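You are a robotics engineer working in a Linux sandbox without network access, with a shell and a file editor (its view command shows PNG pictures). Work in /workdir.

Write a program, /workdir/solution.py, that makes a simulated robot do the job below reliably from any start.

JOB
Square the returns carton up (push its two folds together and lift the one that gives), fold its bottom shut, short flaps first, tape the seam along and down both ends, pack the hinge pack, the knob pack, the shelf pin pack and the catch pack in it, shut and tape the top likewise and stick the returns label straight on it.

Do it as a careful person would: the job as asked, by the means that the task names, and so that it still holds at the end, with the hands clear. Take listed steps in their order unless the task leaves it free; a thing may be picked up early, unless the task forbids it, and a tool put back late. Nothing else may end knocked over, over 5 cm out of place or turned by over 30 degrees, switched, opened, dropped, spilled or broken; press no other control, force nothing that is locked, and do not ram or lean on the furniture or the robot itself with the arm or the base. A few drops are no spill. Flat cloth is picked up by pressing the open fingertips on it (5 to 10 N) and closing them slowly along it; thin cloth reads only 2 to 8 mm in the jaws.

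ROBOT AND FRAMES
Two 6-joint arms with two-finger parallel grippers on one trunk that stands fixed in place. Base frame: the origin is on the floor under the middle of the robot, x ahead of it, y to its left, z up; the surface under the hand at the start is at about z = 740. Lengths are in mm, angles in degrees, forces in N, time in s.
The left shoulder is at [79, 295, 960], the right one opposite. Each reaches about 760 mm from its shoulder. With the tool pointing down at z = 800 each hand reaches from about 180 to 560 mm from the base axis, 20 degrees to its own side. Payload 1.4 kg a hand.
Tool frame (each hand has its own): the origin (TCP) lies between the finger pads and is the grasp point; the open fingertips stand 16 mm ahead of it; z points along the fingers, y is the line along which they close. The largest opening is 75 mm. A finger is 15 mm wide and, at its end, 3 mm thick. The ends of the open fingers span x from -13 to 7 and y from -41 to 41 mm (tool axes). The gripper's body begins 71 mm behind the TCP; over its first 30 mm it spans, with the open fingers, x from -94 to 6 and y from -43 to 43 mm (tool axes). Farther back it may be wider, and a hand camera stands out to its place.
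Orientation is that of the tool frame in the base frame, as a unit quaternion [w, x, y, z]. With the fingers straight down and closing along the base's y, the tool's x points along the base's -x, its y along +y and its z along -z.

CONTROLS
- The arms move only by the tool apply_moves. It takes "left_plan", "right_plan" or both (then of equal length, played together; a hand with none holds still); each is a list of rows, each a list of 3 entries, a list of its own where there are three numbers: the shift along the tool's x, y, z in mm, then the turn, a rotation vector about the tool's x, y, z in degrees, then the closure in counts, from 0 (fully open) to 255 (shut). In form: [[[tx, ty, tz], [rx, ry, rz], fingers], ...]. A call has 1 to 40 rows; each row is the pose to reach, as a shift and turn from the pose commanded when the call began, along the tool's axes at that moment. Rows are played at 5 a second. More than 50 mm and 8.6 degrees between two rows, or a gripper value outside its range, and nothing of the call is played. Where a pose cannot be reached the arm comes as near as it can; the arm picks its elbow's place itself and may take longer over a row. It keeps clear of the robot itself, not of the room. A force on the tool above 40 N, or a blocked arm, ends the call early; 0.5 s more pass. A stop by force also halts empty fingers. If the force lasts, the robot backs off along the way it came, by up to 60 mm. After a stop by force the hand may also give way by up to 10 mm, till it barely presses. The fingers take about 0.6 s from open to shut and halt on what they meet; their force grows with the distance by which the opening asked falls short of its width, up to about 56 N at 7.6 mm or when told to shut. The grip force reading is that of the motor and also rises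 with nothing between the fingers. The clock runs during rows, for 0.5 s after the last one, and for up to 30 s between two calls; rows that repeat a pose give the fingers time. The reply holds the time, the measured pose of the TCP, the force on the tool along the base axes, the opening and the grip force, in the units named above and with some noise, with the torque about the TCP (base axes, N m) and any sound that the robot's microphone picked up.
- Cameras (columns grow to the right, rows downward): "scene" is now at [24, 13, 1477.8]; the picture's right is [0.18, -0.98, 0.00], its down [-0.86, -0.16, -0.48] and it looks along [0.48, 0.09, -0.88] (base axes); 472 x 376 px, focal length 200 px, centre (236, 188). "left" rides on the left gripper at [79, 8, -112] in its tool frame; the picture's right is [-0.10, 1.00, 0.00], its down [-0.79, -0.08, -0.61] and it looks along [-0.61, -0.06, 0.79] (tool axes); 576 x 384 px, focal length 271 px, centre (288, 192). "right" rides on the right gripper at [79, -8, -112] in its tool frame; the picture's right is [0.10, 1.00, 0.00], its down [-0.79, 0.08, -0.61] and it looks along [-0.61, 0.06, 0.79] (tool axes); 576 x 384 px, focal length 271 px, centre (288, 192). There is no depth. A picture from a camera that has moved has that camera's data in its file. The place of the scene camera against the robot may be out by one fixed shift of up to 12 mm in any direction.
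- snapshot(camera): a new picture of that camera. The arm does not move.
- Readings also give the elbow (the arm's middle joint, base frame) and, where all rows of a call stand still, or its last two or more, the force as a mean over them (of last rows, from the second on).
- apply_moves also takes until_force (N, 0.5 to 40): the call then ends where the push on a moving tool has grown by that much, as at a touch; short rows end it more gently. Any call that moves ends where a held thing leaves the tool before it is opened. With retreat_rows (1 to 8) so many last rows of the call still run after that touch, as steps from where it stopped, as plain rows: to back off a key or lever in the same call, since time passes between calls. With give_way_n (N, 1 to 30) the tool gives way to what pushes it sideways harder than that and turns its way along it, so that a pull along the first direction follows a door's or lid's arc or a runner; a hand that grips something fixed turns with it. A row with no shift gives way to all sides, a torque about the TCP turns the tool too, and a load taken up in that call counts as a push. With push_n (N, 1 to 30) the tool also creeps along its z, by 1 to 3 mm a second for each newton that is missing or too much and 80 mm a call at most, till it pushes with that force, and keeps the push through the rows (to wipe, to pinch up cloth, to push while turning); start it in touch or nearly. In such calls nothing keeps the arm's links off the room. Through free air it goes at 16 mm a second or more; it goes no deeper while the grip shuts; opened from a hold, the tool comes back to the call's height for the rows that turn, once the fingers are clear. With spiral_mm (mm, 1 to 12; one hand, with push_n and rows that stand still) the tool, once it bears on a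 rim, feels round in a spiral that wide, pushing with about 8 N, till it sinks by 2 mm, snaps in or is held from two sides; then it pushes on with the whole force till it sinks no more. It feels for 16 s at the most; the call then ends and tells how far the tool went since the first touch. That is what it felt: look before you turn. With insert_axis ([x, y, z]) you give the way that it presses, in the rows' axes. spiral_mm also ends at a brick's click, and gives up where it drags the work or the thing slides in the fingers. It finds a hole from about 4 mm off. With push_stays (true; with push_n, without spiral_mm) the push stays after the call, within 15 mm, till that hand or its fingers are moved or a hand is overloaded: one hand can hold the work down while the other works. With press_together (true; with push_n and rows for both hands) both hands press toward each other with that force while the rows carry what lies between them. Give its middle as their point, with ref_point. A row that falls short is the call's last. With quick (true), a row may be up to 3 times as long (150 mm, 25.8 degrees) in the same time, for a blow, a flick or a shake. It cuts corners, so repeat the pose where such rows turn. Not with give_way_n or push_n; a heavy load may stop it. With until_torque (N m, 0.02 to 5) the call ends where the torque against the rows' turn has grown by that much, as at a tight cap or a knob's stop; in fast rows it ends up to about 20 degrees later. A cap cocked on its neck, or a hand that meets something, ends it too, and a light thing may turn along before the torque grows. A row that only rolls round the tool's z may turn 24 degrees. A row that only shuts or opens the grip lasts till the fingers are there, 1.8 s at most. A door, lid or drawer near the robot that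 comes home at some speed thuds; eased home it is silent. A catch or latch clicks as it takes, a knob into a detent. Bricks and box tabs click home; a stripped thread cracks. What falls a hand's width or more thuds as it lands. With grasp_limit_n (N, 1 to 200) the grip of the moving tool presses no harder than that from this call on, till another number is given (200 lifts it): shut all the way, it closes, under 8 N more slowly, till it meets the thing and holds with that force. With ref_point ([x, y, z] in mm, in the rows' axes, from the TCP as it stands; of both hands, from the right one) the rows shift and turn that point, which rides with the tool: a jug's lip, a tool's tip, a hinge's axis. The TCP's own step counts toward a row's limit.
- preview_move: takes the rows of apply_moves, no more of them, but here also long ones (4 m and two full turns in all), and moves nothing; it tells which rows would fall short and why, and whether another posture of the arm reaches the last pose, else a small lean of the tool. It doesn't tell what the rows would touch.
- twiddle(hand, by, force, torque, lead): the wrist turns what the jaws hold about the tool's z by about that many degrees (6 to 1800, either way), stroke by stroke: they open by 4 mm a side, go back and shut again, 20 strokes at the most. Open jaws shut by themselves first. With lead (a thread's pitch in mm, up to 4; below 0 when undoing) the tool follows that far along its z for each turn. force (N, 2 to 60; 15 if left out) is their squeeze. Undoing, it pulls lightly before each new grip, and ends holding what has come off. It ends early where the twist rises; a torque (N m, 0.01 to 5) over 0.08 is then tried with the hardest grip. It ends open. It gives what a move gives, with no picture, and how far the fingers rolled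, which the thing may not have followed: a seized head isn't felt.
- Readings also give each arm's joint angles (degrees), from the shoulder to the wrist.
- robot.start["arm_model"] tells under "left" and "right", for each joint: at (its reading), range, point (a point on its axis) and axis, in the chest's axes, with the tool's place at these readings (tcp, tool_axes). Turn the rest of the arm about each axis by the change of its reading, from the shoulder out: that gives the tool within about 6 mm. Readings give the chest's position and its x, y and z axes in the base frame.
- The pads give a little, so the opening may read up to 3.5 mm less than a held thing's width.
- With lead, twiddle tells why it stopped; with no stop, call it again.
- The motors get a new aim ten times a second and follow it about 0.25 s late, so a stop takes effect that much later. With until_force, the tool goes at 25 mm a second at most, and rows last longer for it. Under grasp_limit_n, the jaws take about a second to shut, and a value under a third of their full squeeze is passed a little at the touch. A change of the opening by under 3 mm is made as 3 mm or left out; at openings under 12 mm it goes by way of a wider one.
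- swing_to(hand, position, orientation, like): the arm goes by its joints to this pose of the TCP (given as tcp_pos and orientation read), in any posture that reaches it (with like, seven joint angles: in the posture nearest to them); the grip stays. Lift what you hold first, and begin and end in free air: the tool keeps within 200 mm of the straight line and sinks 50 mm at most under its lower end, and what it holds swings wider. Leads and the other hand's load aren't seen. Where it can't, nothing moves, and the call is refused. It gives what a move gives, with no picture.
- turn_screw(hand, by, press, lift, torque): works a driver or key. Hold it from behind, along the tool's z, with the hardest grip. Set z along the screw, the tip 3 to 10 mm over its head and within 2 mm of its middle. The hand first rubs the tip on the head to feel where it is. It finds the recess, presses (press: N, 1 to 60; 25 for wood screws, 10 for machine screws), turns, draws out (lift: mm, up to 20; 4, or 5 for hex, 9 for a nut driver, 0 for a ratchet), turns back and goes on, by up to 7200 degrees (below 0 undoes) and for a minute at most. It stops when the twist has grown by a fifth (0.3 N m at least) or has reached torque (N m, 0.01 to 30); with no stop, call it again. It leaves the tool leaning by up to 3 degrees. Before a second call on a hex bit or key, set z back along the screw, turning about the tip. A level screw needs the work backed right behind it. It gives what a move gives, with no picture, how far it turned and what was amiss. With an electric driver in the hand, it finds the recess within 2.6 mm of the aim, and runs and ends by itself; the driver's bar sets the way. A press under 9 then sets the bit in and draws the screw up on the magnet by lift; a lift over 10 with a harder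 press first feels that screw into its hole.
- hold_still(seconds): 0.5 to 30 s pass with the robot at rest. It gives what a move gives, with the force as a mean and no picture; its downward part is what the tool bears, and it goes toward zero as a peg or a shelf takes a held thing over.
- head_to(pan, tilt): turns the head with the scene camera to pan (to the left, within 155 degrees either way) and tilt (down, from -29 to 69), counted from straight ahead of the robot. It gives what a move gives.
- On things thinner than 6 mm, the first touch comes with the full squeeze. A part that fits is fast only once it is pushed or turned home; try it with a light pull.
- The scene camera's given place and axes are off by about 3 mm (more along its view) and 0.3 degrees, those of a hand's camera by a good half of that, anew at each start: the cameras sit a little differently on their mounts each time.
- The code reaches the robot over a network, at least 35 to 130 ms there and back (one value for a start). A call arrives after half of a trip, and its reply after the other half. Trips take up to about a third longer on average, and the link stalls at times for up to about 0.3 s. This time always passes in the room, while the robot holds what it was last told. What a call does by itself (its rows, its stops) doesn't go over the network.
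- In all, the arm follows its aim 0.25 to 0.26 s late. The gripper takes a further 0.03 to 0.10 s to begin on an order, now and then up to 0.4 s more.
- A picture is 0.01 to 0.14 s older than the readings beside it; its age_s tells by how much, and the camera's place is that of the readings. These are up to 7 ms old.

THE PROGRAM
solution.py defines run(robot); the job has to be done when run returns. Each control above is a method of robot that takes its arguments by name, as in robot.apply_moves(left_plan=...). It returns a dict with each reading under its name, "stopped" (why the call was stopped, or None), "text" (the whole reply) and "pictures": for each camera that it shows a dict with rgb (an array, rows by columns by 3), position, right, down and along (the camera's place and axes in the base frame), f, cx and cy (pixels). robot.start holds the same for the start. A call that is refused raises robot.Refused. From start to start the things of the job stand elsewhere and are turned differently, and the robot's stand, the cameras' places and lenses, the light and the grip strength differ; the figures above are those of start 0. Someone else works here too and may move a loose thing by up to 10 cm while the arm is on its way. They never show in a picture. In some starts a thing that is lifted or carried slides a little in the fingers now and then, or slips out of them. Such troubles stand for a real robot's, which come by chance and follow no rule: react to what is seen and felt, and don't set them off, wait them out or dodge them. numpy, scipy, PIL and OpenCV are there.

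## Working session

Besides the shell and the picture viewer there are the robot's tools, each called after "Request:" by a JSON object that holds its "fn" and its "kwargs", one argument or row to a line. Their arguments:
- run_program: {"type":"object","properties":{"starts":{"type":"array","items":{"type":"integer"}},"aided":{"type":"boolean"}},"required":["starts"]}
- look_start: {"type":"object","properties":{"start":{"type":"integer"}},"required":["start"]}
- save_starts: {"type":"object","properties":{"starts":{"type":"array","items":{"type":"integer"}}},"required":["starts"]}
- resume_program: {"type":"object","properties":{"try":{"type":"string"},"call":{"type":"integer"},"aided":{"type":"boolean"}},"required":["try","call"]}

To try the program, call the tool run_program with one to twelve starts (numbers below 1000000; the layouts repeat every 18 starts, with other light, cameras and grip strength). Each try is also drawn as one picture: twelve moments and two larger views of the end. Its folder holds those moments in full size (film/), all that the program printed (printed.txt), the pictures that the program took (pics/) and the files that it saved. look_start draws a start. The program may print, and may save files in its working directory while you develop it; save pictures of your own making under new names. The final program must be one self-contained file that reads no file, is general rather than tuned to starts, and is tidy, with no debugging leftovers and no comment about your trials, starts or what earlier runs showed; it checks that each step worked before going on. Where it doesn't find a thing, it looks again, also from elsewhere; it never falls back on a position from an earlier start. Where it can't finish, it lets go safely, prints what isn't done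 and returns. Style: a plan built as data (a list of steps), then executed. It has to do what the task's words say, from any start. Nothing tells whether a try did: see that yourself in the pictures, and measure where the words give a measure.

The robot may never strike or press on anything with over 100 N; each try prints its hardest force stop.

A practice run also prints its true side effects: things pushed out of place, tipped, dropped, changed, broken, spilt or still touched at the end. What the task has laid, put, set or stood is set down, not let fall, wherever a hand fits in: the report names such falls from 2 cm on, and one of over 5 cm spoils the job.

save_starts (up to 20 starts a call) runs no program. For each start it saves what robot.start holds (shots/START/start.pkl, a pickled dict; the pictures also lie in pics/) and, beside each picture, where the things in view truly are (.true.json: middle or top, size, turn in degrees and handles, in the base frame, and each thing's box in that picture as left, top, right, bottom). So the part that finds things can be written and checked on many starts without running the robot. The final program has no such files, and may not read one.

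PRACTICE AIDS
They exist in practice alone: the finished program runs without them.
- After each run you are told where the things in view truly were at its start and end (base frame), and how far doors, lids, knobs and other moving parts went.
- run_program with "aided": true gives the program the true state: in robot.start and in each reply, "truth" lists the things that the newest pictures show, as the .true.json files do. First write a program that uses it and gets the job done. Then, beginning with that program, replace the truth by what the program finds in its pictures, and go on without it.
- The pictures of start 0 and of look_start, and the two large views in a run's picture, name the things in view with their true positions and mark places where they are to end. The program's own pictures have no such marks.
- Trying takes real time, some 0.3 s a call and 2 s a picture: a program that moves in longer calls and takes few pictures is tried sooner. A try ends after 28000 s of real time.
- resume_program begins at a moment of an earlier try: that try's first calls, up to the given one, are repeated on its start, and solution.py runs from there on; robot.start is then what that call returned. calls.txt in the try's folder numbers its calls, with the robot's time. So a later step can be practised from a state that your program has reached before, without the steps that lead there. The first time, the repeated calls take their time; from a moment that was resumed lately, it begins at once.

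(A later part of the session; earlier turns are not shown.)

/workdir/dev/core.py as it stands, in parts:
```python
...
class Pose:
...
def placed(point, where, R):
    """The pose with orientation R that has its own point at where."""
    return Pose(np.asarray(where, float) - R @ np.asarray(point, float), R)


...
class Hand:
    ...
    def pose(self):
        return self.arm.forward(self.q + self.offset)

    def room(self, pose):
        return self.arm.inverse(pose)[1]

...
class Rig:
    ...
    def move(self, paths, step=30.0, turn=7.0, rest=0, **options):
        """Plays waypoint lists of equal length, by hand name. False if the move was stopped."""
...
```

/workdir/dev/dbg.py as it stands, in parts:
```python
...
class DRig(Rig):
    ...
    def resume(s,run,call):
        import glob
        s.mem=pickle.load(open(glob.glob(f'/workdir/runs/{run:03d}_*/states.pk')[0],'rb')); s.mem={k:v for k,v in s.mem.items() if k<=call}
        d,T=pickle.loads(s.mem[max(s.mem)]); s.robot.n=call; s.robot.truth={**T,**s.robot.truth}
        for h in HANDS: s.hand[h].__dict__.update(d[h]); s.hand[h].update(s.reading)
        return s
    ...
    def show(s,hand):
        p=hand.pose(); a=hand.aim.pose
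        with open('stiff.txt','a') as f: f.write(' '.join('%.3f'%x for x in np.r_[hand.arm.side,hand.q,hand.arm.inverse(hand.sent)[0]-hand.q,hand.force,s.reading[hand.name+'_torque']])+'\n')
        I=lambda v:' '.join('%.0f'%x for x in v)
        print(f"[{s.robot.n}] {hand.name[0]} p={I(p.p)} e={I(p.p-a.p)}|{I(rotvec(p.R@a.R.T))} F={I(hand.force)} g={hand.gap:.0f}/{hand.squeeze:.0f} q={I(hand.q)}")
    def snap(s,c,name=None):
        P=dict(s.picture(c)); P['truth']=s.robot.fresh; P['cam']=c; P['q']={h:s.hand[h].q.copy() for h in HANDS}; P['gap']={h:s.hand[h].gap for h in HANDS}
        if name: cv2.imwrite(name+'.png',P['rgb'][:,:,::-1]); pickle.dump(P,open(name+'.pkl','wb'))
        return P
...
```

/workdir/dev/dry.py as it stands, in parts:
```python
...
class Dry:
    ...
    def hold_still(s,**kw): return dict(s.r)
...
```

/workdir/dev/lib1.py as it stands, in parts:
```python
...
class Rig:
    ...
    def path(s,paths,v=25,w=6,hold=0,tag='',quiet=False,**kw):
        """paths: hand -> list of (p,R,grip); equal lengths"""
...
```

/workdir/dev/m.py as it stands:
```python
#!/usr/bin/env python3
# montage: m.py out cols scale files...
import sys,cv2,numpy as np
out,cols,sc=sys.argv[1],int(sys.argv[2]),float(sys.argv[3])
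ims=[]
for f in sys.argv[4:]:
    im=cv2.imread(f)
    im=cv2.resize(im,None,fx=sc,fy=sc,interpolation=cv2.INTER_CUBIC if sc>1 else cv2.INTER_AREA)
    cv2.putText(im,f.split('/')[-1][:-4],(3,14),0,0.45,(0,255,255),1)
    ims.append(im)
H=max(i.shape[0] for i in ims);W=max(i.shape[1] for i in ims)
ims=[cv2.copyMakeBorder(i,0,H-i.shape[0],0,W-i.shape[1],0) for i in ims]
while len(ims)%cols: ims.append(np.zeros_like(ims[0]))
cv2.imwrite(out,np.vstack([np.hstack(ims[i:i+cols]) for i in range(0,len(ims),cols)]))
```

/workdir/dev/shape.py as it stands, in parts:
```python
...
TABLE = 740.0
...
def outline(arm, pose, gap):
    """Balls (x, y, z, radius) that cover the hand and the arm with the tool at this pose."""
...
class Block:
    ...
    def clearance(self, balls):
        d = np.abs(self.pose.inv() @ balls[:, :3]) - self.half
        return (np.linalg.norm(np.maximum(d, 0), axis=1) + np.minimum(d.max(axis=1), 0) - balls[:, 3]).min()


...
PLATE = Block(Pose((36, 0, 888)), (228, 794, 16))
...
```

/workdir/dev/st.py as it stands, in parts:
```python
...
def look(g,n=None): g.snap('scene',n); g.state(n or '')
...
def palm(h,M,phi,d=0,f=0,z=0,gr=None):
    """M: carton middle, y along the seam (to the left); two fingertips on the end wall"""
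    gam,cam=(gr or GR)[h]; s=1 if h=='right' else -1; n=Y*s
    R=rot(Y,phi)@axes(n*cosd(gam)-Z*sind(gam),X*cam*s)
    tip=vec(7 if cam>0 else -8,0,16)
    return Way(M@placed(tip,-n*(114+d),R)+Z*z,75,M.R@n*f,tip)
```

```bash
cd /workdir; ./lg | cut -c1-200; R=$(ls -d runs/* | tail -1); python3 dev/m.py v/a.png 4 .9 $R/{lift2,L,R,r45,r90,down,rel}.png
```

```text
/workdir/runs/022_start5
[15] l p=391 1 824 e=-1 -4 -0|-0 -0 -1 F=-1 13 1 g=75/0 q=35 35 146 -67 59 -64
[15] r p=379 -253 827 e=-2 3 -0|0 0 1 F=-1 -12 1 g=75/0 q=-22 33 153 -50 31 72
   ## sq bw=90 ltf=1 lw=90 carton:[390, -120, 742] y-91 t0
[17] l p=390 1 840 e=-1 -4 0|-0 -0 -1 F=1 11 -3 g=75/0 q=35 31 147 -64 60 -64
[17] r p=381 -253 842 e=0 4 -1|-0 -1 1 F=-0 -11 -2 g=75/0 q=-22 29 154 -47 31 72
   ## lift bw=90 ltf=1 lw=90 carton:[389, -121, 742] y-91 t0
[19] l p=389 1 864 e=-3 -3 -1|-0 -0 -1 F=-0 10 -4 g=75/0 q=35 24 147 -57 59 -64
[19] r p=381 -253 868 e=-0 4 0|0 -0 1 F=1 -10 -2 g=75/0 q=-22 20 154 -38 31 72
   ## lift2 bw=90 ltf=1 lw=90 carton:[389, -121, 742] y-91 t0
   ##  bw=90 ltf=1 lw=90 rw=90 carton:[389, -121, 742] y-91 t0
[25] l p=387 -10 922 e=-5 -15 12|-3 -2 -4 F=-2 4 1 g=75/0 q=28 17 116 6 38 -46
[25] r p=386 -245 926 e=1 12 10|3 -2 2 F=-3 -3 -2 g=75/0 q=-17 16 118 47 42 68
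   ## r45 bw=129 ltf=1 lw=51 rw=51 carton:[340, -46, 783] y-81 t15
[27] l p=392 -8 912 e=-1 -13 11|-4 -2 -2 F=-5 1 0 g=75/0 q=24 37 88 41 22 -41
[27] r p=397 -243 917 e=7 14 9|4 -2 -1 F=-3 -0 -0 g=75/0 q=-14 37 91 82 49 74
   ## r90 bw=140 lw=40 rw=40 carton:[290, -18, 828] y-79 t42
[29] l p=387 -10 889 e=-6 -15 15|-5 -0 -2 F=-1 3 2 g=75/1 q=24 39 91 37 21 -40
[29] r p=392 -242 894 e=2 15 13|4 0 -1 F=-0 -3 4 g=75/0 q=-14 40 93 80 50 74
   ## down bw=142 Ftf=4 ltf=-1 lw=38 rtf=1 rw=38 carton:[287, -11, 807] y-75 t32
[31] l p=395 47 875 e=2 -2 1|-1 -0 0 F=-0 -2 -2 g=75/0 q=17 39 91 50 24 -52
[31] r p=392 -301 880 e=3 0 -0|-0 -0 -1 F=-2 2 0 g=75/0 q=-22 44 87 84 57 69
   ## rel bw=142 Ftf=4 ltf=-1 lw=38 rw=38 carton:[288, 3, 804] y-68 t30
     carton {'centre': [288.0, 3.0, 804.0], 'yaw': -68.0, 'tilt': 30}
     carton inside {'top': [287.0, 3.0, 898.0], 'yaw': -68.0}
     carton left top flap {'centre': [366.0, 88.0, 805.0], 'axis': [-0.58, 0.61, -0.54], 'pivot': [333.0, 74.0, 825.0], 'now': -1.1}
     carton left wall {'centre': [294.0, 58.0, 850.0], 'axis': [-0.8, -0.33, 0.5], 'pivot': [340.0, 8.0, 891.0], 'now': 38.2}
     carton front top flap {'centre': [364.0, 35.0, 759.0], 'axis': [0.38, -0.92, 0.0], 'pivot': [330.0, 21.0, 777.0], 'now': 3.7}
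     carton back top flap {'centre': [458.0, -62.0, 846.0], 'axis': [-0.38, 0.92, 0.0], 'pivot': [425.0, -76.0, 866.0], 'now': 0.0}
     carton right bottom flap {'centre': [304.0, -178.0, 892.0], 'axis': [-0.58, 0.61, -0.54], 'pivot': [337.0, -164.0, 871.0], 'now': -0.0}
     carton back wall {'centre': [383.0, -93.0, 893.0], 'axis': [-0.8, -0.33, 0.5], 'pivot': [424.0, -196.0, 891.0], 'now': 141.8}
     carton right wall {'centre': [377.0, -148.0, 847.0], 'axis': [-0.8, -0.33, 0.5], 'pivot': [330.0, -98.0, 805.0], 'now': 38.2}
     carton left bottom flap {'centre': [221.0, 28.0, 894.0], 'axis': [0.58, -0.61, 0.54], 'pivot': [254.0, 42.0, 874.0], 'now': -0.0}
     carton front bottom flap {'centre': [212.0, -28.0, 850.0], 'axis': [-0.38, 0.92, 0.0], 'pivot': [245.0, -14.0, 830.0], 'now': 0.4}
```

View /workdir/v/a.png

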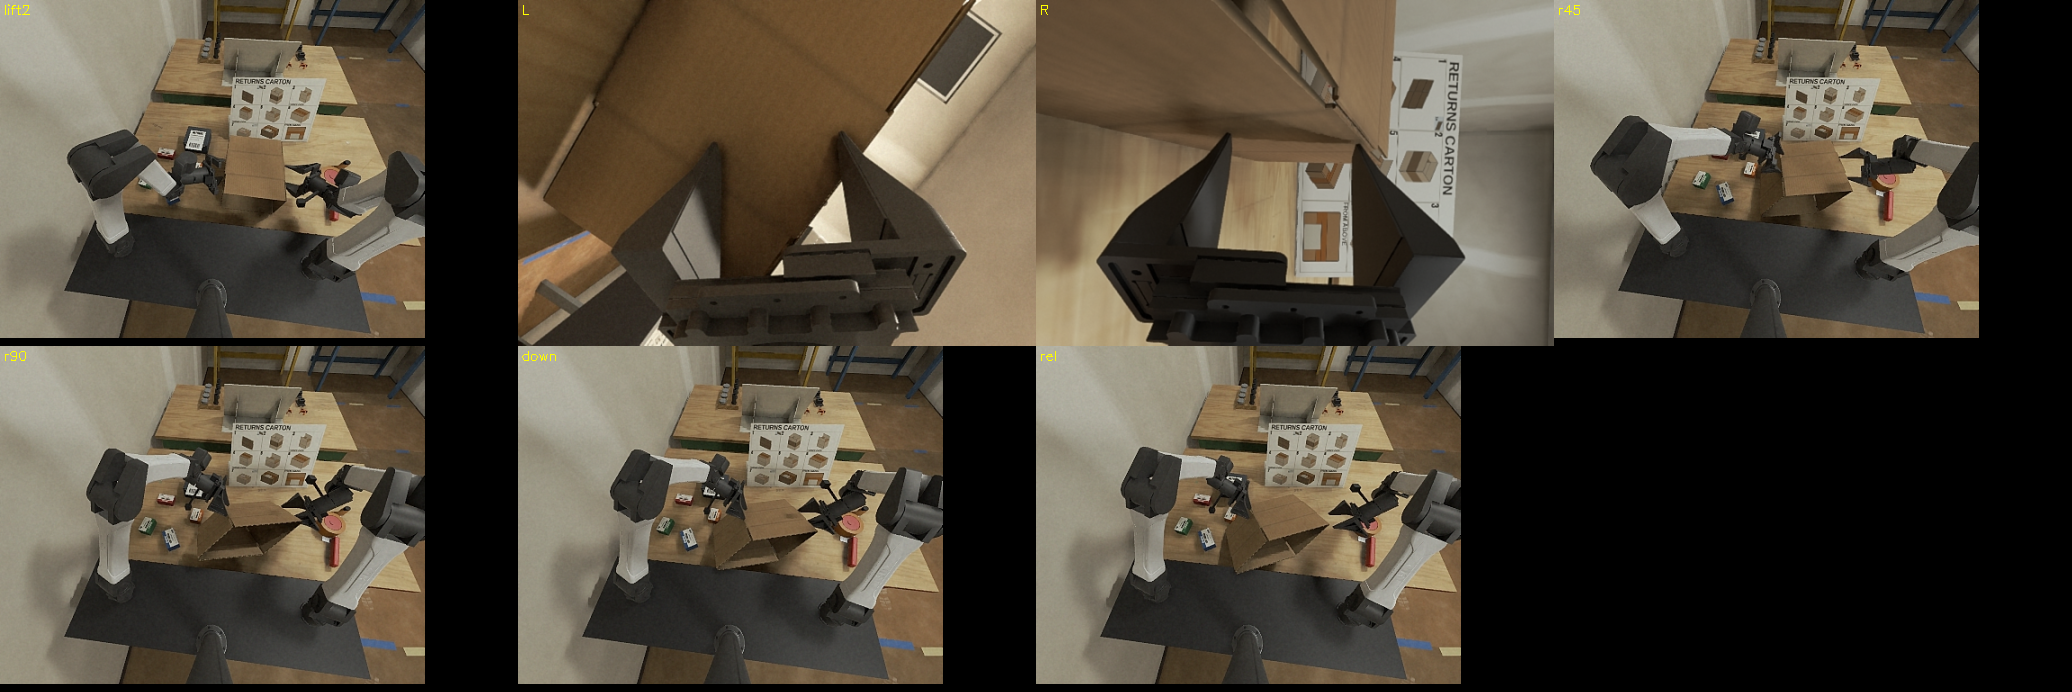

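```bash
cd /workdir; cat > solution.py <<'E'
import sys; sys.path.insert(0,'/workdir/dev')
from st import *
def run(robot):
    g=DRig(robot,5).resume(22,16)
    M=Pose((390,-127,824),rot(Z,-1))
    P={'left':-50,'right':-60}
    both=lambda M,**k:{h:palm(h,M,P[h],**k) for h in HANDS}
    def at(z,f=13,x=0): return both(M+vec(x,0,z),f=f)
    def seq(L,**k): g.move({h:[w[h] for w in L] for h in HANDS},**k)
    seq([at(-20)],step=5,rest=1); look(g)
    seq([at(20)],step=48)
    for i in range(3): look(g)
    seq([at(-20)],step=10,rest=1); look(g)
    seq([at(-20,22)],step=10,rest=2); look(g)
    seq([at(20,22)],step=10)
    for i in range(3): look(g)
    g.robot.hold_still(seconds=3); look(g)
    seq([at(-20,22)],step=10,rest=1); look(g)
    seq([at(-20,13)],step=10,rest=1); look(g)
    seq([at(-20,13,-30)],step=10,rest=1); look(g)
    seq([at(-20,13,10)],step=10,rest=1); look(g)
    robot.head_to(pan=150,tilt=-20)
E
```

```text
(no output)
```

Request:
{"fn": "resume_program", "kwargs": {
  "try": "022_start5",
  "call": 16,
  "aided": true
}}

```text
start 5: the program ran to its end; ended at 71 s after 25 calls; force stops 0; side effects: returns right is still touched; returns left is still touched; returns left bottom is still touched; returns right bottom is still touched; picture: runs/023_start5/film.png
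truly, at the start (base frame, mm): returns carton middle [393.0, -97.0, 742.0], turned -90.0 degrees; hinge pack middle [292.0, 218.0, 760.0], turned 31.0 degrees; returns carton inside top [346.0, -97.0, 823.0], turned -90.0 degrees; knob pack middle [344.0, 339.0, 759.0], turned 170.0 degrees; shelf pin pack middle [500.0, 291.0, 755.0], turned 85.0 degrees; catch pack middle [422.0, 123.0, 757.0], turned 173.0 degrees; returns label middle [558.0, 144.0, 815.0], turned -94.0 degrees; returns carton left bottom flap middle [304.0, -67.0, 748.0], turned to 0.0 degrees (shut 90.0, open 0.0); returns carton front bottom flap middle [300.0, -97.0, 742.0], turned to 0.0 degrees (shut 90.0, open 0.0); returns carton left wall middle [394.0, -67.0, 748.0], turned to 2.0 degrees (shut 90.0, open 0.0); returns carton back bottom flap middle [299.0, -257.0, 751.0], turned to 0.0 degrees (shut 90.0, open 0.0); returns carton back wall middle [393.0, -257.0, 751.0], turned to 178.0 degrees (shut 90.0, open 0.0); returns carton left top flap middle [483.0, -67.0, 748.0], turned to 0.0 degrees (shut 90.0, open 0.0); returns carton front top flap middle [487.0, -97.0, 742.0], turned to 0.0 degrees (shut 90.0, open 0.0); returns carton back top flap middle [487.0, -257.0, 751.0], turned to 0.0 degrees (shut 90.0, open 0.0); label feeder middle [583.0, 142.0, 777.0], turned -94.0 degrees
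truly, at the end (base frame, mm): returns carton middle [421.0, -119.0, 742.0], turned -91.0 degrees; catch pack middle [422.0, 123.0, 757.0], turned 173.0 degrees; returns carton left wall middle [422.0, -7.0, 824.0], turned to 90.3 degrees (shut 90.0, open 0.0); returns carton right wall middle [420.0, -231.0, 824.0], turned to 90.3 degrees (shut 90.0, open 0.0); returns carton right bottom flap middle [330.0, -230.0, 824.0], turned to 0.0 degrees (shut 90.0, open 0.0); returns carton left bottom flap middle [332.0, -7.0, 824.0], turned to 0.8 degrees (shut 90.0, open 0.0); returns carton left top flap middle [512.0, -9.0, 824.0], turned to 1.3 degrees (shut 90.0, open 0.0); returns carton right top flap middle [510.0, -232.0, 824.0], turned to -0.0 degrees (shut 90.0, open 0.0); returns carton front bottom flap middle [327.0, -118.0, 742.0], turned to 0.4 degrees (shut 90.0, open 0.0); returns carton back wall middle [421.0, -118.0, 905.0], turned to 89.7 degrees (shut 90.0, open 0.0); returns carton back bottom flap middle [327.0, -117.0, 905.0], turned to 0.0 degrees (shut 90.0, open 0.0); returns carton back top flap middle [515.0, -119.0, 905.0], turned to 0.0 degrees (shut 90.0, open 0.0); carton leaflet middle [745.0, -219.0, 873.0], turned -85.0 degrees
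truly, parts that move: returns carton left bottom flap turns from 90 (shut) to 0 (open) degrees: 0 at the start, 0 to 0.8 on the way, 0.8 at the end; returns carton front bottom flap turns from 90 (shut) to 0 (open) degrees: 0 at the start, 0 to 0.4 on the way, 0.4 at the end; returns carton left wall turns from 90 (shut) to 0 (open) degrees: 2 at the start, 2 to 90.3 on the way, 90.3 at the end; returns carton back bottom flap turns from 90 (shut) to 0 (open) degrees: 0 at the start, 0 to 0 on the way, 0 at the end; returns carton back wall turns from 90 (shut) to 0 (open) degrees: 178 at the start, 89.7 to 178 on the way, 89.7 at the end; returns carton left top flap turns from 90 (shut) to 0 (open) degrees: 0 at the start, 0 to 1.3 on the way, 1.3 at the end; returns carton front top flap turns from 90 (shut) to 0 (open) degrees: 0 at the start, 0 to 0 on the way, 0 at the end; returns carton back top flap turns from 90 (shut) to 0 (open) degrees: 0 at the start, 0 to 0 on the way, 0 at the end
```

```bash
cd /workdir; ./lg | cut -c1-200
```

```text
/workdir/runs/023_start5
[17] l p=387 3 801 e=-4 -2 -3|1 1 -1 F=-0 13 3 g=75/0 q=35 40 146 -70 59 -64
[17] r p=379 -251 808 e=-3 5 0|0 1 1 F=-1 -10 2 g=75/0 q=-22 40 152 -55 31 72
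   ##  bw=90 ltf=1 lw=90 rw=90 carton:[387, -119, 742] y-92 t0 red tape gun:[398, -488, 769] y-16 t0
[19] l p=389 1 847 e=-2 -4 2|-1 -1 -1 F=2 11 -2 g=75/0 q=35 30 147 -64 59 -64
[19] r p=384 -252 848 e=3 4 -0|-1 -2 1 F=0 -11 -2 g=75/0 q=-21 28 154 -47 32 72
   ##  bw=90 ltf=1 lw=90 rw=90 carton:[389, -120, 742] y-91 t0
   ##  bw=90 ltf=1 lw=90 rw=90 carton:[389, -120, 742] y-91 t0
   ##  bw=90 ltf=1 lw=90 rw=90 carton:[389, -120, 742] y-91 t0
[23] l p=387 3 799 e=-4 -2 -6|1 1 -0 F=-2 11 3 g=75/0 q=35 41 146 -71 60 -64
[23] r p=379 -252 806 e=-2 5 -2|0 1 0 F=-0 -10 2 g=75/0 q=-22 40 152 -55 31 72
   ##  bw=90 ltf=1 lw=90 rw=90 carton:[388, -119, 742] y-91 t0 red tape gun:[398, -488, 769] y-16 t0
[25] l p=387 0 801 e=-5 -5 -4|0 1 -1 F=0 20 -3 g=75/0 q=35 41 145 -71 59 -64
[25] r p=379 -250 807 e=-3 7 -1|0 1 1 F=0 -19 -3 g=75/0 q=-21 40 152 -55 31 72
   ##  bw=90 ltf=1 lw=90 rw=90 carton:[388, -120, 742] y-91 t0 red tape gun:[398, -488, 769] y-16 t0
[27] l p=389 -3 847 e=-3 -8 3|-0 -0 -1 F=1 19 -3 g=75/0 q=36 29 146 -62 60 -64
[27] r p=382 -253 848 e=1 3 1|-0 -0 1 F=0 -18 -2 g=75/0 q=-22 27 153 -44 31 72
   ##  bw=90 ltf=1 lw=90 rw=90 carton:[389, -122, 742] y-91 t0
   ##  bw=90 ltf=1 lw=90 rw=90 carton:[388, -122, 742] y-91 t0
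   ##  bw=90 ltf=1 lw=90 rw=90 carton:[388, -122, 742] y-91 t0
   ##  bw=90 ltf=1 lw=90 rw=90 carton:[388, -121, 742] y-91 t0
[33] l p=384 0 802 e=-7 -5 -3|1 2 -1 F=-0 21 3 g=75/0 q=36 40 146 -69 60 -63
[33] r p=376 -250 806 e=-5 6 -2|1 1 1 F=-0 -17 2 g=75/0 q=-21 40 152 -55 31 72
   ##  bw=90 ltf=1 lw=90 rw=90 carton:[388, -120, 742] y-92 t0 red tape gun:[398, -488, 769] y-16 t0
[35] l p=387 1 804 e=-4 -3 -1|0 1 -0 F=-0 12 0 g=75/0 q=35 40 146 -70 60 -63
[35] r p=380 -253 807 e=-1 4 -1|0 0 0 F=1 -10 -2 g=75/0 q=-22 40 152 -55 31 72
   ##  bw=90 ltf=1 lw=90 rw=90 carton:[389, -120, 742] y-91 t0 red tape gun:[398, -488, 769] y-16 t0
[37] l p=357 1 803 e=-5 -4 -2|0 1 -2 F=1 9 -2 g=75/0 q=38 40 151 -76 62 -63
[37] r p=350 -253 805 e=-1 4 -3|1 2 -1 F=0 -8 -2 g=75/0 q=-24 39 158 -56 30 69
   ##  bw=92 lbf=1 ltf=1 lw=88 rw=88 carton:[385, -120, 743] y-91 t1 red tape gun:[398, -488, 769] y-16 t0
[39] l p=401 3 808 e=-1 -2 3|-0 -0 0 F=-3 11 3 g=75/0 q=34 40 144 -70 59 -64
[39] r p=388 -251 810 e=-3 5 3|0 -1 2 F=-0 -10 -3 g=75/0 q=-21 40 150 -54 30 72
   ##  bw=90 lbf=1 ltf=1 lw=90 rw=90 carton:[421, -119, 742] y-90 t0
```

```bash
cd /workdir; cat > solution.py <<'E'
import sys; sys.path.insert(0,'/workdir/dev')
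from st import *
def run(robot):
    g=DRig(robot,5); g.verbose=False; h=g.right
    g.go('left',g.left.pose()+vec(0,100,0))
    for name,p in (('table',(250+330,-330,740)),('lwall',(393,-60,750)),('bwall',(393,-230,753))):
        if name=='table': p=(330,-405,740)
        for tilt,ax in ((0,Y),(35,Y),(-25,Y),(30,X)):
            if name=='table' and tilt not in(0,): continue
            R=rot(ax,-tilt)@DOWN; gap=0 if ax is X else 40
            tip=vec(0 if tilt==0 or ax is X else 7 if (R@X)[2]<0 else -8,0,16)
            w=lambda x,z,f=0:Way(placed(tip,vec(*p)+vec(x,0,z),R),gap,-Z*f,tip)
            g.go('right',w(0,100),w(0,10)); g.go('right',w(0,0),w(0,0,15),step=6,rest=1); F0=h.force; 
            g.snap('scene'); c0=g.robot.truth['returns carton']['centre']
            g.go('right',w(-25,0,15),step=8); F1=h.force; x1=(h.pose()@tip)[0]; g.snap('scene'); c1=g.robot.truth['returns carton']['centre']
            g.go('right',w(10,0,15),step=8); F2=h.force; x2=(h.pose()@tip)[0]; g.snap('scene'); c2=g.robot.truth['returns carton']['centre']
            print(name,tilt,'X' if ax is X else 'Y',tip,'F',F0,F1,F2,'x',round(x1-p[0]),round(x2-p[0]),'carton',c0[0],c1[0],c2[0])
            g.go('right',w(10,10),w(0,100))
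    robot.head_to(pan=150,tilt=-20)
E
```

```text
(no output)
```

Request:
{"fn": "run_program", "kwargs": {
  "starts": [5],
  "aided": true
}}

```text
start 5: the program crashed; ended at 77 s after 55 calls; force stops 1, the hardest at 51 N; side effects: returns back is still touched; picture: runs/024_start5/film.png
truly, at the start (base frame, mm): returns carton middle [393.0, -97.0, 742.0], turned -90.0 degrees; hinge pack middle [292.0, 218.0, 760.0], turned 31.0 degrees; returns carton inside top [346.0, -97.0, 823.0], turned -90.0 degrees; knob pack middle [344.0, 339.0, 759.0], turned 170.0 degrees; shelf pin pack middle [500.0, 291.0, 755.0], turned 85.0 degrees; catch pack middle [422.0, 123.0, 757.0], turned 173.0 degrees; returns label middle [558.0, 144.0, 815.0], turned -94.0 degrees; returns carton left bottom flap middle [304.0, -67.0, 748.0], turned to 0.0 degrees (shut 90.0, open 0.0); returns carton front bottom flap middle [300.0, -97.0, 742.0], turned to 0.0 degrees (shut 90.0, open 0.0); returns carton left wall middle [394.0, -67.0, 748.0], turned to 2.0 degrees (shut 90.0, open 0.0); returns carton back bottom flap middle [299.0, -257.0, 751.0], turned to 0.0 degrees (shut 90.0, open 0.0); returns carton back wall middle [393.0, -257.0, 751.0], turned to 178.0 degrees (shut 90.0, open 0.0); returns carton left top flap middle [483.0, -67.0, 748.0], turned to 0.0 degrees (shut 90.0, open 0.0); returns carton front top flap middle [487.0, -97.0, 742.0], turned to 0.0 degrees (shut 90.0, open 0.0); returns carton back top flap middle [487.0, -257.0, 751.0], turned to 0.0 degrees (shut 90.0, open 0.0); label feeder middle [583.0, 142.0, 777.0], turned -94.0 degrees
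truly, at the end (base frame, mm): returns carton middle [429.0, -81.0, 746.0], turned -103.0 degrees; hinge pack middle [292.0, 218.0, 760.0], turned 31.0 degrees; returns carton inside top [383.0, -73.0, 827.0], turned -103.0 degrees; knob pack middle [344.0, 339.0, 759.0], turned 170.0 degrees; shelf pin pack middle [500.0, 291.0, 755.0], turned 85.0 degrees; catch pack middle [422.0, 123.0, 757.0], turned 173.0 degrees; returns label middle [558.0, 144.0, 815.0], turned -94.0 degrees; returns carton back wall middle [392.0, -237.0, 749.0], turned to 178.0 degrees (shut 90.0, open 0.0); returns carton back bottom flap middle [301.0, -215.0, 749.0], turned to 0.0 degrees (shut 90.0, open 0.0); returns carton back top flap middle [484.0, -259.0, 749.0], turned to 0.0 degrees (shut 90.0, open 0.0); returns carton front bottom flap middle [338.0, -60.0, 746.0], turned to 0.0 degrees (shut 90.0, open 0.0); returns carton left wall middle [436.0, -52.0, 753.0], turned to 2.0 degrees (shut 90.0, open 0.0); returns carton left bottom flap middle [349.0, -31.0, 753.0], turned to 0.0 degrees (shut 90.0, open 0.0); returns carton front top flap middle [521.0, -103.0, 746.0], turned to 0.0 degrees (shut 90.0, open 0.0); returns carton left top flap middle [524.0, -73.0, 753.0], turned to 0.0 degrees (shut 90.0, open 0.0); red tape gun middle [398.0, -488.0, 769.0], turned -16.0 degrees
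truly, parts that move: returns carton left bottom flap turns from 90 (shut) to 0 (open) degrees: 0 at the start, 0 to 0 on the way, 0 at the end; returns carton front bottom flap turns from 90 (shut) to 0 (open) degrees: 0 at the start, 0 to 0 on the way, 0 at the end; returns carton left wall turns from 90 (shut) to 0 (open) degrees: 2 at the start, 2 to 2.1 on the way, 2 at the end; returns carton back bottom flap turns from 90 (shut) to 0 (open) degrees: 0 at the start, 0 to 0 on the way, 0 at the end; returns carton back wall turns from 90 (shut) to 0 (open) degrees: 178 at the start, 178 to 178 on the way, 178 at the end; returns carton left top flap turns from 90 (shut) to 0 (open) degrees: 0 at the start, 0 to 0 on the way, 0 at the end; returns carton front top flap turns from 90 (shut) to 0 (open) degrees: 0 at the start, 0 to 0 on the way, 0 at the end; returns carton back top flap turns from 90 (shut) to 0 (open) degrees: 0 at the start, 0 to 0 on the way, 0 at the end
stopped
```

```bash
cd /workdir; ./lg | cut -c1-200
```

```text
/workdir/runs/024_start5
table 0 Y [ 0.  0. 16.] F [3.3 1.  9.5] [ 5.5  3.3 14.6] [-4.7  0.8  8.7] x -3 1 carton 393.0 393.0 393.0
lwall 0 Y [ 0.  0. 16.] F [ 2.6  2.1 13.3] [ 6.8 -0.1 15. ] [-5.3 -0.4  9.6] x -5 1 carton 393.0 393.0 393.0
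lwall 35 Y [ 7.  0. 16.] F [-0.4  0.9 12.7] [3.5 1.3 6.8] [-8.5 -0.7 22. ] x -23 -7 carton 393.0 380.0 392.0
  !! room right -25.5
  !! room right -4.2
  !! room right 0.3
  !! room right -21.7
lwall -25 Y [-8.  0. 16.] F [ 5.   0.9 18.6] [ 8.   1.6 14. ] [-9.7 -5.5 30.3] x -21 21 carton 384.0 346.0 385.0
  !! room right -25.5
  !! room right -23.6
  !! room right -1.4
  !! room right -9.1
lwall 30 X [ 0.  0. 16.] F [ 0.6 -1.1 14.2] [ 6.7  2.4 14.1] [-9.  -6.  17.1] x -15 10 carton 404.0 382.0 405.0
  !! room right -23.1
  !! room right -0.9
bwall 0 Y [ 0.  0. 16.] F [-1.8 -1.  10.3] [ 5.6 -1.3 12.4] [-5.2  0.5  3.6] x -3 2 carton 429.0 429.0 430.0
[55] r p=363 -231 766 e=0 0 0|0 0 0 F=0 0 5 g=40/0 q=15 17 146 -10 95 14
    TEXT [] stopped in row 5 (right hand): the force on the tool passed its limit at 51 N (the readings are from after the stop); the commanded pose is now the measured one
```

```bash
cd /workdir; cat > solution.py <<'E'
import sys; sys.path.insert(0,'/workdir/dev')
from st import *
def run(robot):
    g=DRig(robot,5).resume(22,16)
    M=Pose((390,-122,824),rot(Z,-1))
    P={'left':-50,'right':-60}
    def at(z,f=13,x=0,dl=0,dr=0): return {'left':palm('left',M+vec(x,0,z),-50,d=dl,f=f),'right':palm('right',M+vec(x,0,z),-60,d=dr,f=f)}
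    def seq(L,**k): g.move({h:[w[h] for w in L] for h in HANDS},**k)
    seq([at(0,13,-12)],step=10,rest=1); look(g,'x first')
    seq([at(0,13,0)],step=10,rest=1); look(g)
    seq([at(25)],step=10,rest=1); look(g,'first')
    seq([at(0)],step=10,rest=1)
    for i in range(2):
        seq([at(0,0),at(0,0,0,20,80)],step=10,rest=2); look(g,'open')
        seq([at(0,0,0,0,50),at(0,0),at(0,13)],step=8,rest=2); look(g,'again')
        seq([at(25)],step=10,rest=1); look(g,'lift')
        seq([at(0)],step=10,rest=1)
    robot.head_to(pan=150,tilt=-20)
E
```

```text
(no output)
```

Request:
{"fn": "resume_program", "kwargs": {
  "try": "022_start5",
  "call": 16,
  "aided": true
}}

```text
start 5: the program ran to its end; ended at 80 s after 22 calls; force stops 0; side effects: returns right is still touched; returns left is still touched; picture: runs/025_start5/film.png
truly, at the start (base frame, mm): returns carton middle [393.0, -97.0, 742.0], turned -90.0 degrees; hinge pack middle [292.0, 218.0, 760.0], turned 31.0 degrees; returns carton inside top [346.0, -97.0, 823.0], turned -90.0 degrees; knob pack middle [344.0, 339.0, 759.0], turned 170.0 degrees; shelf pin pack middle [500.0, 291.0, 755.0], turned 85.0 degrees; catch pack middle [422.0, 123.0, 757.0], turned 173.0 degrees; returns label middle [558.0, 144.0, 815.0], turned -94.0 degrees; returns carton left bottom flap middle [304.0, -67.0, 748.0], turned to 0.0 degrees (shut 90.0, open 0.0); returns carton front bottom flap middle [300.0, -97.0, 742.0], turned to 0.0 degrees (shut 90.0, open 0.0); returns carton left wall middle [394.0, -67.0, 748.0], turned to 2.0 degrees (shut 90.0, open 0.0); returns carton back bottom flap middle [299.0, -257.0, 751.0], turned to 0.0 degrees (shut 90.0, open 0.0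); returns carton back wall middle [393.0, -257.0, 751.0], turned to 178.0 degrees (shut 90.0, open 0.0); returns carton left top flap middle [483.0, -67.0, 748.0], turned to 0.0 degrees (shut 90.0, open 0.0); returns carton front top flap middle [487.0, -97.0, 742.0], turned to 0.0 degrees (shut 90.0, open 0.0); returns carton back top flap middle [487.0, -257.0, 751.0], turned to 0.0 degrees (shut 90.0, open 0.0); label feeder middle [583.0, 142.0, 777.0], turned -94.0 degrees
truly, at the end (base frame, mm): returns carton middle [387.0, -115.0, 742.0], turned -92.0 degrees; catch pack middle [422.0, 123.0, 757.0], turned 173.0 degrees; returns carton right wall middle [384.0, -226.0, 824.0], turned to 90.0 degrees (shut 90.0, open 0.0); returns carton left wall middle [391.0, -3.0, 824.0], turned to 90.0 degrees (shut 90.0, open 0.0); returns carton left bottom flap middle [301.0, 0.0, 824.0], turned to -0.0 degrees (shut 90.0, open 0.0); returns carton right bottom flap middle [294.0, -223.0, 823.0], turned to -0.0 degrees (shut 90.0, open 0.0); returns carton right top flap middle [474.0, -229.0, 823.0], turned to -0.0 degrees (shut 90.0, open 0.0); returns carton left top flap middle [481.0, -7.0, 824.0], turned to 1.3 degrees (shut 90.0, open 0.0); returns carton back wall middle [387.0, -114.0, 905.0], turned to 90.0 degrees (shut 90.0, open 0.0); returns carton back bottom flap middle [293.0, -111.0, 905.0], turned to 0.0 degrees (shut 90.0, open 0.0); returns carton front bottom flap middle [293.0, -112.0, 742.0], turned to 0.4 degrees (shut 90.0, open 0.0); returns carton back top flap middle [481.0, -117.0, 905.0], turned to 0.0 degrees (shut 90.0, open 0.0); carton leaflet middle [745.0, -219.0, 873.0], turned -85.0 degrees
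truly, parts that move: returns carton left bottom flap turns from 90 (shut) to 0 (open) degrees: 0 at the start, 0 to 0 on the way, -0 at the end; returns carton front bottom flap turns from 90 (shut) to 0 (open) degrees: 0 at the start, 0 to 0.4 on the way, 0.4 at the end; returns carton left wall turns from 90 (shut) to 0 (open) degrees: 2 at the start, 2 to 90.8 on the way, 90 at the end; returns carton back bottom flap turns from 90 (shut) to 0 (open) degrees: 0 at the start, 0 to 0 on the way, 0 at the end; returns carton back wall turns from 90 (shut) to 0 (open) degrees: 178 at the start, 89.2 to 178 on the way, 90 at the end; returns carton left top flap turns from 90 (shut) to 0 (open) degrees: 0 at the start, 0 to 1.3 on the way, 1.3 at the end; returns carton front top flap turns from 90 (shut) to 0 (open) degrees: 0 at the start, 0 to 0 on the way, 0 at the end; returns carton back top flap turns from 90 (shut) to 0 (open) degrees: 0 at the start, 0 to 0 on the way, 0 at the end
```

```bash
cd /workdir; ./lg | cut -c1-200
```

```text
/workdir/runs/025_start5
[17] l p=376 7 818 e=-4 -3 -6|1 1 -1 F=3 11 -3 g=75/0 q=36 35 149 -68 60 -64
[17] r p=367 -247 827 e=-2 5 -1|0 0 1 F=-1 -11 1 g=75/0 q=-22 33 156 -53 31 72
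   ## x first bw=89 ltf=1 lw=91 rw=91 carton:[387, -116, 742] y-93 t0 red tape gun:[398, -488, 769] y-16 t0
[19] l p=389 7 823 e=-3 -3 -1|0 0 0 F=-2 12 1 g=75/0 q=35 35 147 -68 60 -64
[19] r p=381 -246 829 e=-0 5 1|0 -1 1 F=-0 -10 -2 g=75/0 q=-20 34 154 -54 31 73
   ##  bw=89 ltf=1 lw=91 rw=91 carton:[388, -115, 742] y-92 t0 red tape gun:[398, -488, 769] y-16 t0
[21] l p=392 7 847 e=0 -3 -3|0 -0 0 F=-1 10 -3 g=75/0 q=34 28 147 -61 59 -64
[21] r p=380 -246 854 e=-1 5 1|0 -1 1 F=0 -10 -2 g=75/0 q=-20 26 154 -45 31 73
   ## first bw=89 ltf=1 lw=91 rw=91 carton:[388, -115, 742] y-92 t0
[23] l p=388 8 821 e=-3 -2 -4|1 1 -0 F=-2 13 3 g=75/0 q=34 34 147 -65 59 -64
[23] r p=377 -245 828 e=-4 6 0|1 0 1 F=-2 -11 2 g=75/0 q=-20 34 154 -52 31 73
[24] l p=392 31 821 e=0 1 -4|0 1 1 F=1 -0 -2 g=75/0 q=30 34 150 -67 56 -66
[24] r p=380 -333 827 e=1 -2 -1|-0 0 -0 F=0 1 1 g=75/0 q=-36 33 139 -14 24 47
   ## open bw=99 ltf=1 lw=81 rw=81 carton:[388, -116, 742] y-92 t0 red tape gun:[398, -488, 769] y-16 t0
[26] l p=389 6 826 e=-2 -4 1|0 -0 -1 F=-1 12 3 g=75/0 q=34 34 147 -66 58 -65
[26] r p=378 -247 828 e=-3 4 -0|0 0 1 F=0 -13 -1 g=75/0 q=-21 34 154 -52 32 73
   ## again bw=91 ltf=1 lw=89 rw=89 carton:[389, -114, 742] y-91 t0
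[28] l p=390 6 852 e=-2 -4 2|-0 -1 -1 F=1 11 -3 g=75/0 q=34 28 148 -61 58 -65
[28] r p=381 -248 854 e=0 3 1|0 -1 1 F=1 -11 -3 g=75/0 q=-21 26 154 -46 32 74
   ## lift bw=90 ltf=1 lw=90 rw=90 carton:[389, -115, 742] y-91 t0
[30] l p=387 7 823 e=-5 -3 -1|0 1 -1 F=-0 12 3 g=75/0 q=34 34 147 -66 58 -64
[30] r p=378 -247 827 e=-3 5 -0|1 1 1 F=-2 -11 2 g=75/0 q=-20 34 154 -51 32 73
[31] l p=391 32 821 e=-1 2 -4|1 1 1 F=1 -2 -3 g=75/0 q=30 33 150 -66 56 -66
[31] r p=381 -334 828 e=1 -2 0|-1 0 -1 F=0 2 3 g=75/0 q=-36 33 139 -14 24 48
   ## open bw=99 ltf=1 lw=81 rw=81 carton:[389, -115, 742] y-91 t0 red tape gun:[398, -488, 769] y-16 t0
[33] l p=390 7 827 e=-2 -3 2|-0 -0 -1 F=-1 13 1 g=75/0 q=34 34 147 -67 58 -65
[33] r p=379 -248 831 e=-2 4 3|1 0 1 F=-1 -11 -1 g=75/0 q=-21 33 154 -51 31 73
   ## again bw=91 ltf=1 lw=89 rw=89 carton:[389, -114, 742] y-90 t0
[35] l p=390 6 851 e=-1 -4 1|-0 -0 -1 F=2 11 -3 g=75/0 q=34 28 148 -61 59 -65
[35] r p=381 -248 854 e=0 3 1|0 -0 1 F=1 -12 -3 g=75/0 q=-21 26 154 -44 31 73
   ## lift bw=90 ltf=1 lw=90 rw=90 carton:[388, -116, 742] y-91 t0
[37] l p=386 7 821 e=-5 -3 -4|1 1 -0 F=-1 13 4 g=75/0 q=34 34 147 -65 59 -64
[37] r p=378 -247 828 e=-3 5 -0|1 1 1 F=-1 -11 2 g=75/0 q=-21 34 154 -51 31 73
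```

```bash
cd /workdir; cat > solution.py <<'E'
import sys; sys.path.insert(0,'/workdir/dev')
from st import *
def run(robot):
    g=DRig(robot,5).resume(25,25); g.verbose=False
    M=Pose((389,-115,824),rot(Z,-1))
    def seq(L,**k): g.move({h:[w[h] for w in L] for h in HANDS},**k)
    for gr in ({'left':(8,-1),'right':(35,1)},{'left':(20,-1),'right':(20,1)}):
        P={}
        for h in HANDS:
            def sc(p):
                W=[palm(h,M,p,d=d,gr=gr).pose for d in (0,40)]; B=outline(g.hand[h].arm,W[0],75)
                return min(min(g.hand[h].room(w) for w in W),(B[:,2]-B[:,3]).min()-TABLE-5,PLATE.clearance(B)-25)
            P[h]=max(range(-110,-19,5),key=sc); print(h,gr[h],P[h],sc(P[h]))
        def at(z,f=13,x=0,dl=0,dr=0): return {'left':palm('left',M+vec(x,0,z),P['left'],d=dl,f=f,gr=gr),'right':palm('right',M+vec(x,0,z),P['right'],d=dr,f=f,gr=gr)}
        seq([at(0,0,0,20,50)],step=10,rest=2); look(g,'open')
        seq([at(0,0),at(0,13)],step=8,rest=2); look(g,'again'); g.show(g.left); g.show(g.right)
        seq([at(25)],step=10,rest=1); look(g,'lift'); g.show(g.left); g.show(g.right); g.snap('left','L%d'%gr['left'][0]); g.snap('right','R%d'%gr['left'][0])
        seq([at(0),at(0,0),at(0,0,0,20,50)],step=10,rest=1)
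    robot.head_to(pan=150,tilt=-20)
E
```

```text
(no output)
```

Request:
{"fn": "resume_program", "kwargs": {
  "try": "025_start5",
  "call": 25,
  "aided": true
}}

```text
start 5: the program crashed; ended at 73 s after 10 calls; force stops 0; side effects: rc gun is still touched; picture: runs/026_start5/film.png
truly, at the start (base frame, mm): returns carton middle [393.0, -97.0, 742.0], turned -90.0 degrees; hinge pack middle [292.0, 218.0, 760.0], turned 31.0 degrees; returns carton inside top [346.0, -97.0, 823.0], turned -90.0 degrees; knob pack middle [344.0, 339.0, 759.0], turned 170.0 degrees; shelf pin pack middle [500.0, 291.0, 755.0], turned 85.0 degrees; catch pack middle [422.0, 123.0, 757.0], turned 173.0 degrees; returns label middle [558.0, 144.0, 815.0], turned -94.0 degrees; returns carton left bottom flap middle [304.0, -67.0, 748.0], turned to 0.0 degrees (shut 90.0, open 0.0); returns carton front bottom flap middle [300.0, -97.0, 742.0], turned to 0.0 degrees (shut 90.0, open 0.0); returns carton left wall middle [394.0, -67.0, 748.0], turned to 2.0 degrees (shut 90.0, open 0.0); returns carton back bottom flap middle [299.0, -257.0, 751.0], turned to 0.0 degrees (shut 90.0, open 0.0); returns carton back wall middle [393.0, -257.0, 751.0], turned to 178.0 degrees (shut 90.0, open 0.0); returns carton left top flap middle [483.0, -67.0, 748.0], turned to 0.0 degrees (shut 90.0, open 0.0); returns carton front top flap middle [487.0, -97.0, 742.0], turned to 0.0 degrees (shut 90.0, open 0.0); returns carton back top flap middle [487.0, -257.0, 751.0], turned to 0.0 degrees (shut 90.0, open 0.0); label feeder middle [583.0, 142.0, 777.0], turned -94.0 degrees
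truly, at the end (base frame, mm): returns carton middle [395.0, -89.0, 742.0], turned -85.0 degrees; hinge pack middle [292.0, 218.0, 760.0], turned 31.0 degrees; knob pack middle [344.0, 339.0, 759.0], turned 170.0 degrees; shelf pin pack middle [500.0, 291.0, 755.0], turned 85.0 degrees; catch pack middle [420.0, 105.0, 757.0], turned 171.0 degrees; returns label middle [558.0, 144.0, 815.0], turned -94.0 degrees; returns carton left wall middle [387.0, 0.0, 821.0], turned to 74.1 degrees (shut 90.0, open 0.0); returns carton right wall middle [407.0, -222.0, 820.0], turned to 74.1 degrees (shut 90.0, open 0.0); returns carton left bottom flap middle [297.0, -8.0, 821.0], turned to -0.0 degrees (shut 90.0, open 0.0); returns carton left top flap middle [476.0, 8.0, 821.0], turned to 1.3 degrees (shut 90.0, open 0.0); returns carton right bottom flap middle [318.0, -230.0, 820.0], turned to 0.2 degrees (shut 90.0, open 0.0); returns carton right top flap middle [497.0, -214.0, 820.0], turned to -0.0 degrees (shut 90.0, open 0.0); returns carton back wall middle [399.0, -133.0, 899.0], turned to 105.9 degrees (shut 90.0, open 0.0); returns carton front bottom flap middle [301.0, -98.0, 742.0], turned to 0.4 degrees (shut 90.0, open 0.0); returns carton back bottom flap middle [305.0, -141.0, 899.0], turned to 0.0 degrees (shut 90.0, open 0.0); returns carton back top flap middle [492.0, -124.0, 899.0], turned to 0.0 degrees (shut 90.0, open 0.0)
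truly, parts that move: returns carton left bottom flap turns from 90 (shut) to 0 (open) degrees: 0 at the start, 0 to 0 on the way, -0 at the end; returns carton front bottom flap turns from 90 (shut) to 0 (open) degrees: 0 at the start, 0 to 0.4 on the way, 0.4 at the end; returns carton left wall turns from 90 (shut) to 0 (open) degrees: 2 at the start, 2 to 90.8 on the way, 74.1 at the end; returns carton back bottom flap turns from 90 (shut) to 0 (open) degrees: 0 at the start, 0 to 0 on the way, 0 at the end; returns carton back wall turns from 90 (shut) to 0 (open) degrees: 178 at the start, 89.2 to 178 on the way, 105.9 at the end; returns carton left top flap turns from 90 (shut) to 0 (open) degrees: 0 at the start, 0 to 1.3 on the way, 1.3 at the end; returns carton front top flap turns from 90 (shut) to 0 (open) degrees: 0 at the start, 0 to 0 on the way, 0 at the end; returns carton back top flap turns from 90 (shut) to 0 (open) degrees: 0 at the start, 0 to 0 on the way, 0 at the end
stopped
```

```bash
cd /workdir; ./lg | cut -c1-200
```

```text
/workdir/runs/026_start5
left (8, -1) -35 8.080093035762062
right (35, 1) -20 11.89409979139998
   ## open bw=99 ltf=1 lw=81 rw=81 carton:[388, -116, 742] y-92 t0 red tape gun:[398, -488, 769] y-16 t0
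   ## again bw=110 ltf=1 lw=70 rw=70 carton:[388, -101, 767] y-86 t12
[29] l p=388 9 822 e=-6 -7 2|-0 -0 -2 F=-2 3 -1 g=75/0 q=23 46 138 -77 25 -48
[29] r p=383 -239 829 e=-3 7 2|1 0 1 F=0 -2 1 g=75/0 q=-18 39 120 31 30 57
   ## lift bw=112 ltf=1 lw=68 rw=68 carton:[386, -100, 788] y-83 t16
[31] l p=387 9 848 e=-7 -7 4|-1 -1 -3 F=0 1 -3 g=75/0 q=23 40 140 -73 25 -48
[31] r p=382 -238 853 e=-3 8 0|1 0 1 F=1 -2 -2 g=75/0 q=-18 35 120 35 30 58
left (20, -1) -30 31.155627570572797
right (20, 1) -80 -0.3174310920220478
  !! room right -1.8
[35] l p=394 36 824 e=0 0 0|0 0 0 F=1 1 2 g=75/0 q=21 35 142 -57 32 -54
[35] r p=401 -305 827 e=0 0 0|0 0 0 F=3 1 5 g=75/0 q=-29 54 102 51 11 -12
    TEXT ['the right forearm leant on something, up to 45 N', 'hardest press of base, trunk or arm so far: 45 N'] stopped in row 9 (right hand): the arm was blocked (forearm on something out
```

```bash
cd /workdir; cat > solution.py <<'E'
import sys; sys.path.insert(0,'/workdir/dev')
from st import *
def run(robot):
    g=DRig(robot,5).resume(25,25); g.verbose=False
    M=Pose((389,-115,824),rot(Z,-1))
    def seq(L,**k): g.move({h:[w[h] for w in L] for h in HANDS},**k)
    for gr,P in (({'left':(30,-1),'right':(42,1)},{'left':-50,'right':-60}),({'left':(15,-1),'right':(50,1)},{'left':-45,'right':-60}),({'left':(20,-1),'right':(42,1)},{'left':-48,'right':-60})):
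        def at(z,f=13,x=0,dl=0,dr=0): return {'left':palm('left',M+vec(x,0,z+8),P['left'],d=dl,f=f,gr=gr),'right':palm('right',M+vec(x,0,z+8),P['right'],d=dr,f=f,gr=gr)}
        print(gr)
        seq([at(0,0,0,10,50)],step=10,rest=2); look(g,'open')
        seq([at(0,0),at(0,13)],step=8,rest=2); look(g,'again'); g.show(g.left); g.show(g.right)
        seq([at(15)],step=10,rest=1); look(g,'lift'); g.show(g.left); g.show(g.right); g.snap('left','L%d'%gr['left'][0]); g.snap('right','R%d'%gr['left'][0])
        seq([at(0),at(0,0),at(0,0,0,10,50)],step=10,rest=1)
    robot.head_to(pan=150,tilt=-20)
E
```

```text
(no output)
```

Request:
{"fn": "resume_program", "kwargs": {
  "try": "025_start5",
  "call": 25,
  "aided": true
}}

```text
start 5: the program ran to its end; ended at 92 s after 28 calls; force stops 0; side effects: none; picture: runs/027_start5/film.png
truly, at the start (base frame, mm): returns carton middle [393.0, -97.0, 742.0], turned -90.0 degrees; hinge pack middle [292.0, 218.0, 760.0], turned 31.0 degrees; returns carton inside top [346.0, -97.0, 823.0], turned -90.0 degrees; knob pack middle [344.0, 339.0, 759.0], turned 170.0 degrees; shelf pin pack middle [500.0, 291.0, 755.0], turned 85.0 degrees; catch pack middle [422.0, 123.0, 757.0], turned 173.0 degrees; returns label middle [558.0, 144.0, 815.0], turned -94.0 degrees; returns carton left bottom flap middle [304.0, -67.0, 748.0], turned to 0.0 degrees (shut 90.0, open 0.0); returns carton front bottom flap middle [300.0, -97.0, 742.0], turned to 0.0 degrees (shut 90.0, open 0.0); returns carton left wall middle [394.0, -67.0, 748.0], turned to 2.0 degrees (shut 90.0, open 0.0); returns carton back bottom flap middle [299.0, -257.0, 751.0], turned to 0.0 degrees (shut 90.0, open 0.0); returns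 carton back wall middle [393.0, -257.0, 751.0], turned to 178.0 degrees (shut 90.0, open 0.0); returns carton left top flap middle [483.0, -67.0, 748.0], turned to 0.0 degrees (shut 90.0, open 0.0); returns carton front top flap middle [487.0, -97.0, 742.0], turned to 0.0 degrees (shut 90.0, open 0.0); returns carton back top flap middle [487.0, -257.0, 751.0], turned to 0.0 degrees (shut 90.0, open 0.0); label feeder middle [583.0, 142.0, 777.0], turned -94.0 degrees
truly, at the end (base frame, mm): returns carton middle [397.0, -96.0, 742.0], turned -83.0 degrees; catch pack middle [422.0, 123.0, 757.0], turned 173.0 degrees; returns carton left wall middle [385.0, 3.0, 823.0], turned to 80.7 degrees (shut 90.0, open 0.0); returns carton right bottom flap middle [324.0, -231.0, 822.0], turned to -0.0 degrees (shut 90.0, open 0.0); returns carton right wall middle [413.0, -219.0, 822.0], turned to 80.7 degrees (shut 90.0, open 0.0); returns carton left top flap middle [474.0, 13.0, 823.0], turned to 1.3 degrees (shut 90.0, open 0.0); returns carton left bottom flap middle [296.0, -9.0, 823.0], turned to -0.0 degrees (shut 90.0, open 0.0); returns carton right top flap middle [502.0, -208.0, 822.0], turned to -0.0 degrees (shut 90.0, open 0.0); returns carton back wall middle [401.0, -121.0, 903.0], turned to 99.3 degrees (shut 90.0, open 0.0); returns carton back bottom flap middle [308.0, -133.0, 903.0], turned to 0.0 degrees (shut 90.0, open 0.0); returns carton front bottom flap middle [304.0, -107.0, 742.0], turned to 0.4 degrees (shut 90.0, open 0.0); returns carton back top flap middle [494.0, -109.0, 903.0], turned to 0.0 degrees (shut 90.0, open 0.0); carton leaflet middle [745.0, -219.0, 873.0], turned -85.0 degrees
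truly, parts that move: returns carton left bottom flap turns from 90 (shut) to 0 (open) degrees: 0 at the start, 0 to 0 on the way, -0 at the end; returns carton front bottom flap turns from 90 (shut) to 0 (open) degrees: 0 at the start, 0 to 0.4 on the way, 0.4 at the end; returns carton left wall turns from 90 (shut) to 0 (open) degrees: 2 at the start, 2 to 94.4 on the way, 80.7 at the end; returns carton back bottom flap turns from 90 (shut) to 0 (open) degrees: 0 at the start, 0 to 0 on the way, 0 at the end; returns carton back wall turns from 90 (shut) to 0 (open) degrees: 178 at the start, 85.6 to 178 on the way, 99.3 at the end; returns carton left top flap turns from 90 (shut) to 0 (open) degrees: 0 at the start, 0 to 1.3 on the way, 1.3 at the end; returns carton front top flap turns from 90 (shut) to 0 (open) degrees: 0 at the start, 0 to 0 on the way, 0 at the end; returns carton back top flap turns from 90 (shut) to 0 (open) degrees: 0 at the start, 0 to 0 on the way, 0 at the end
```

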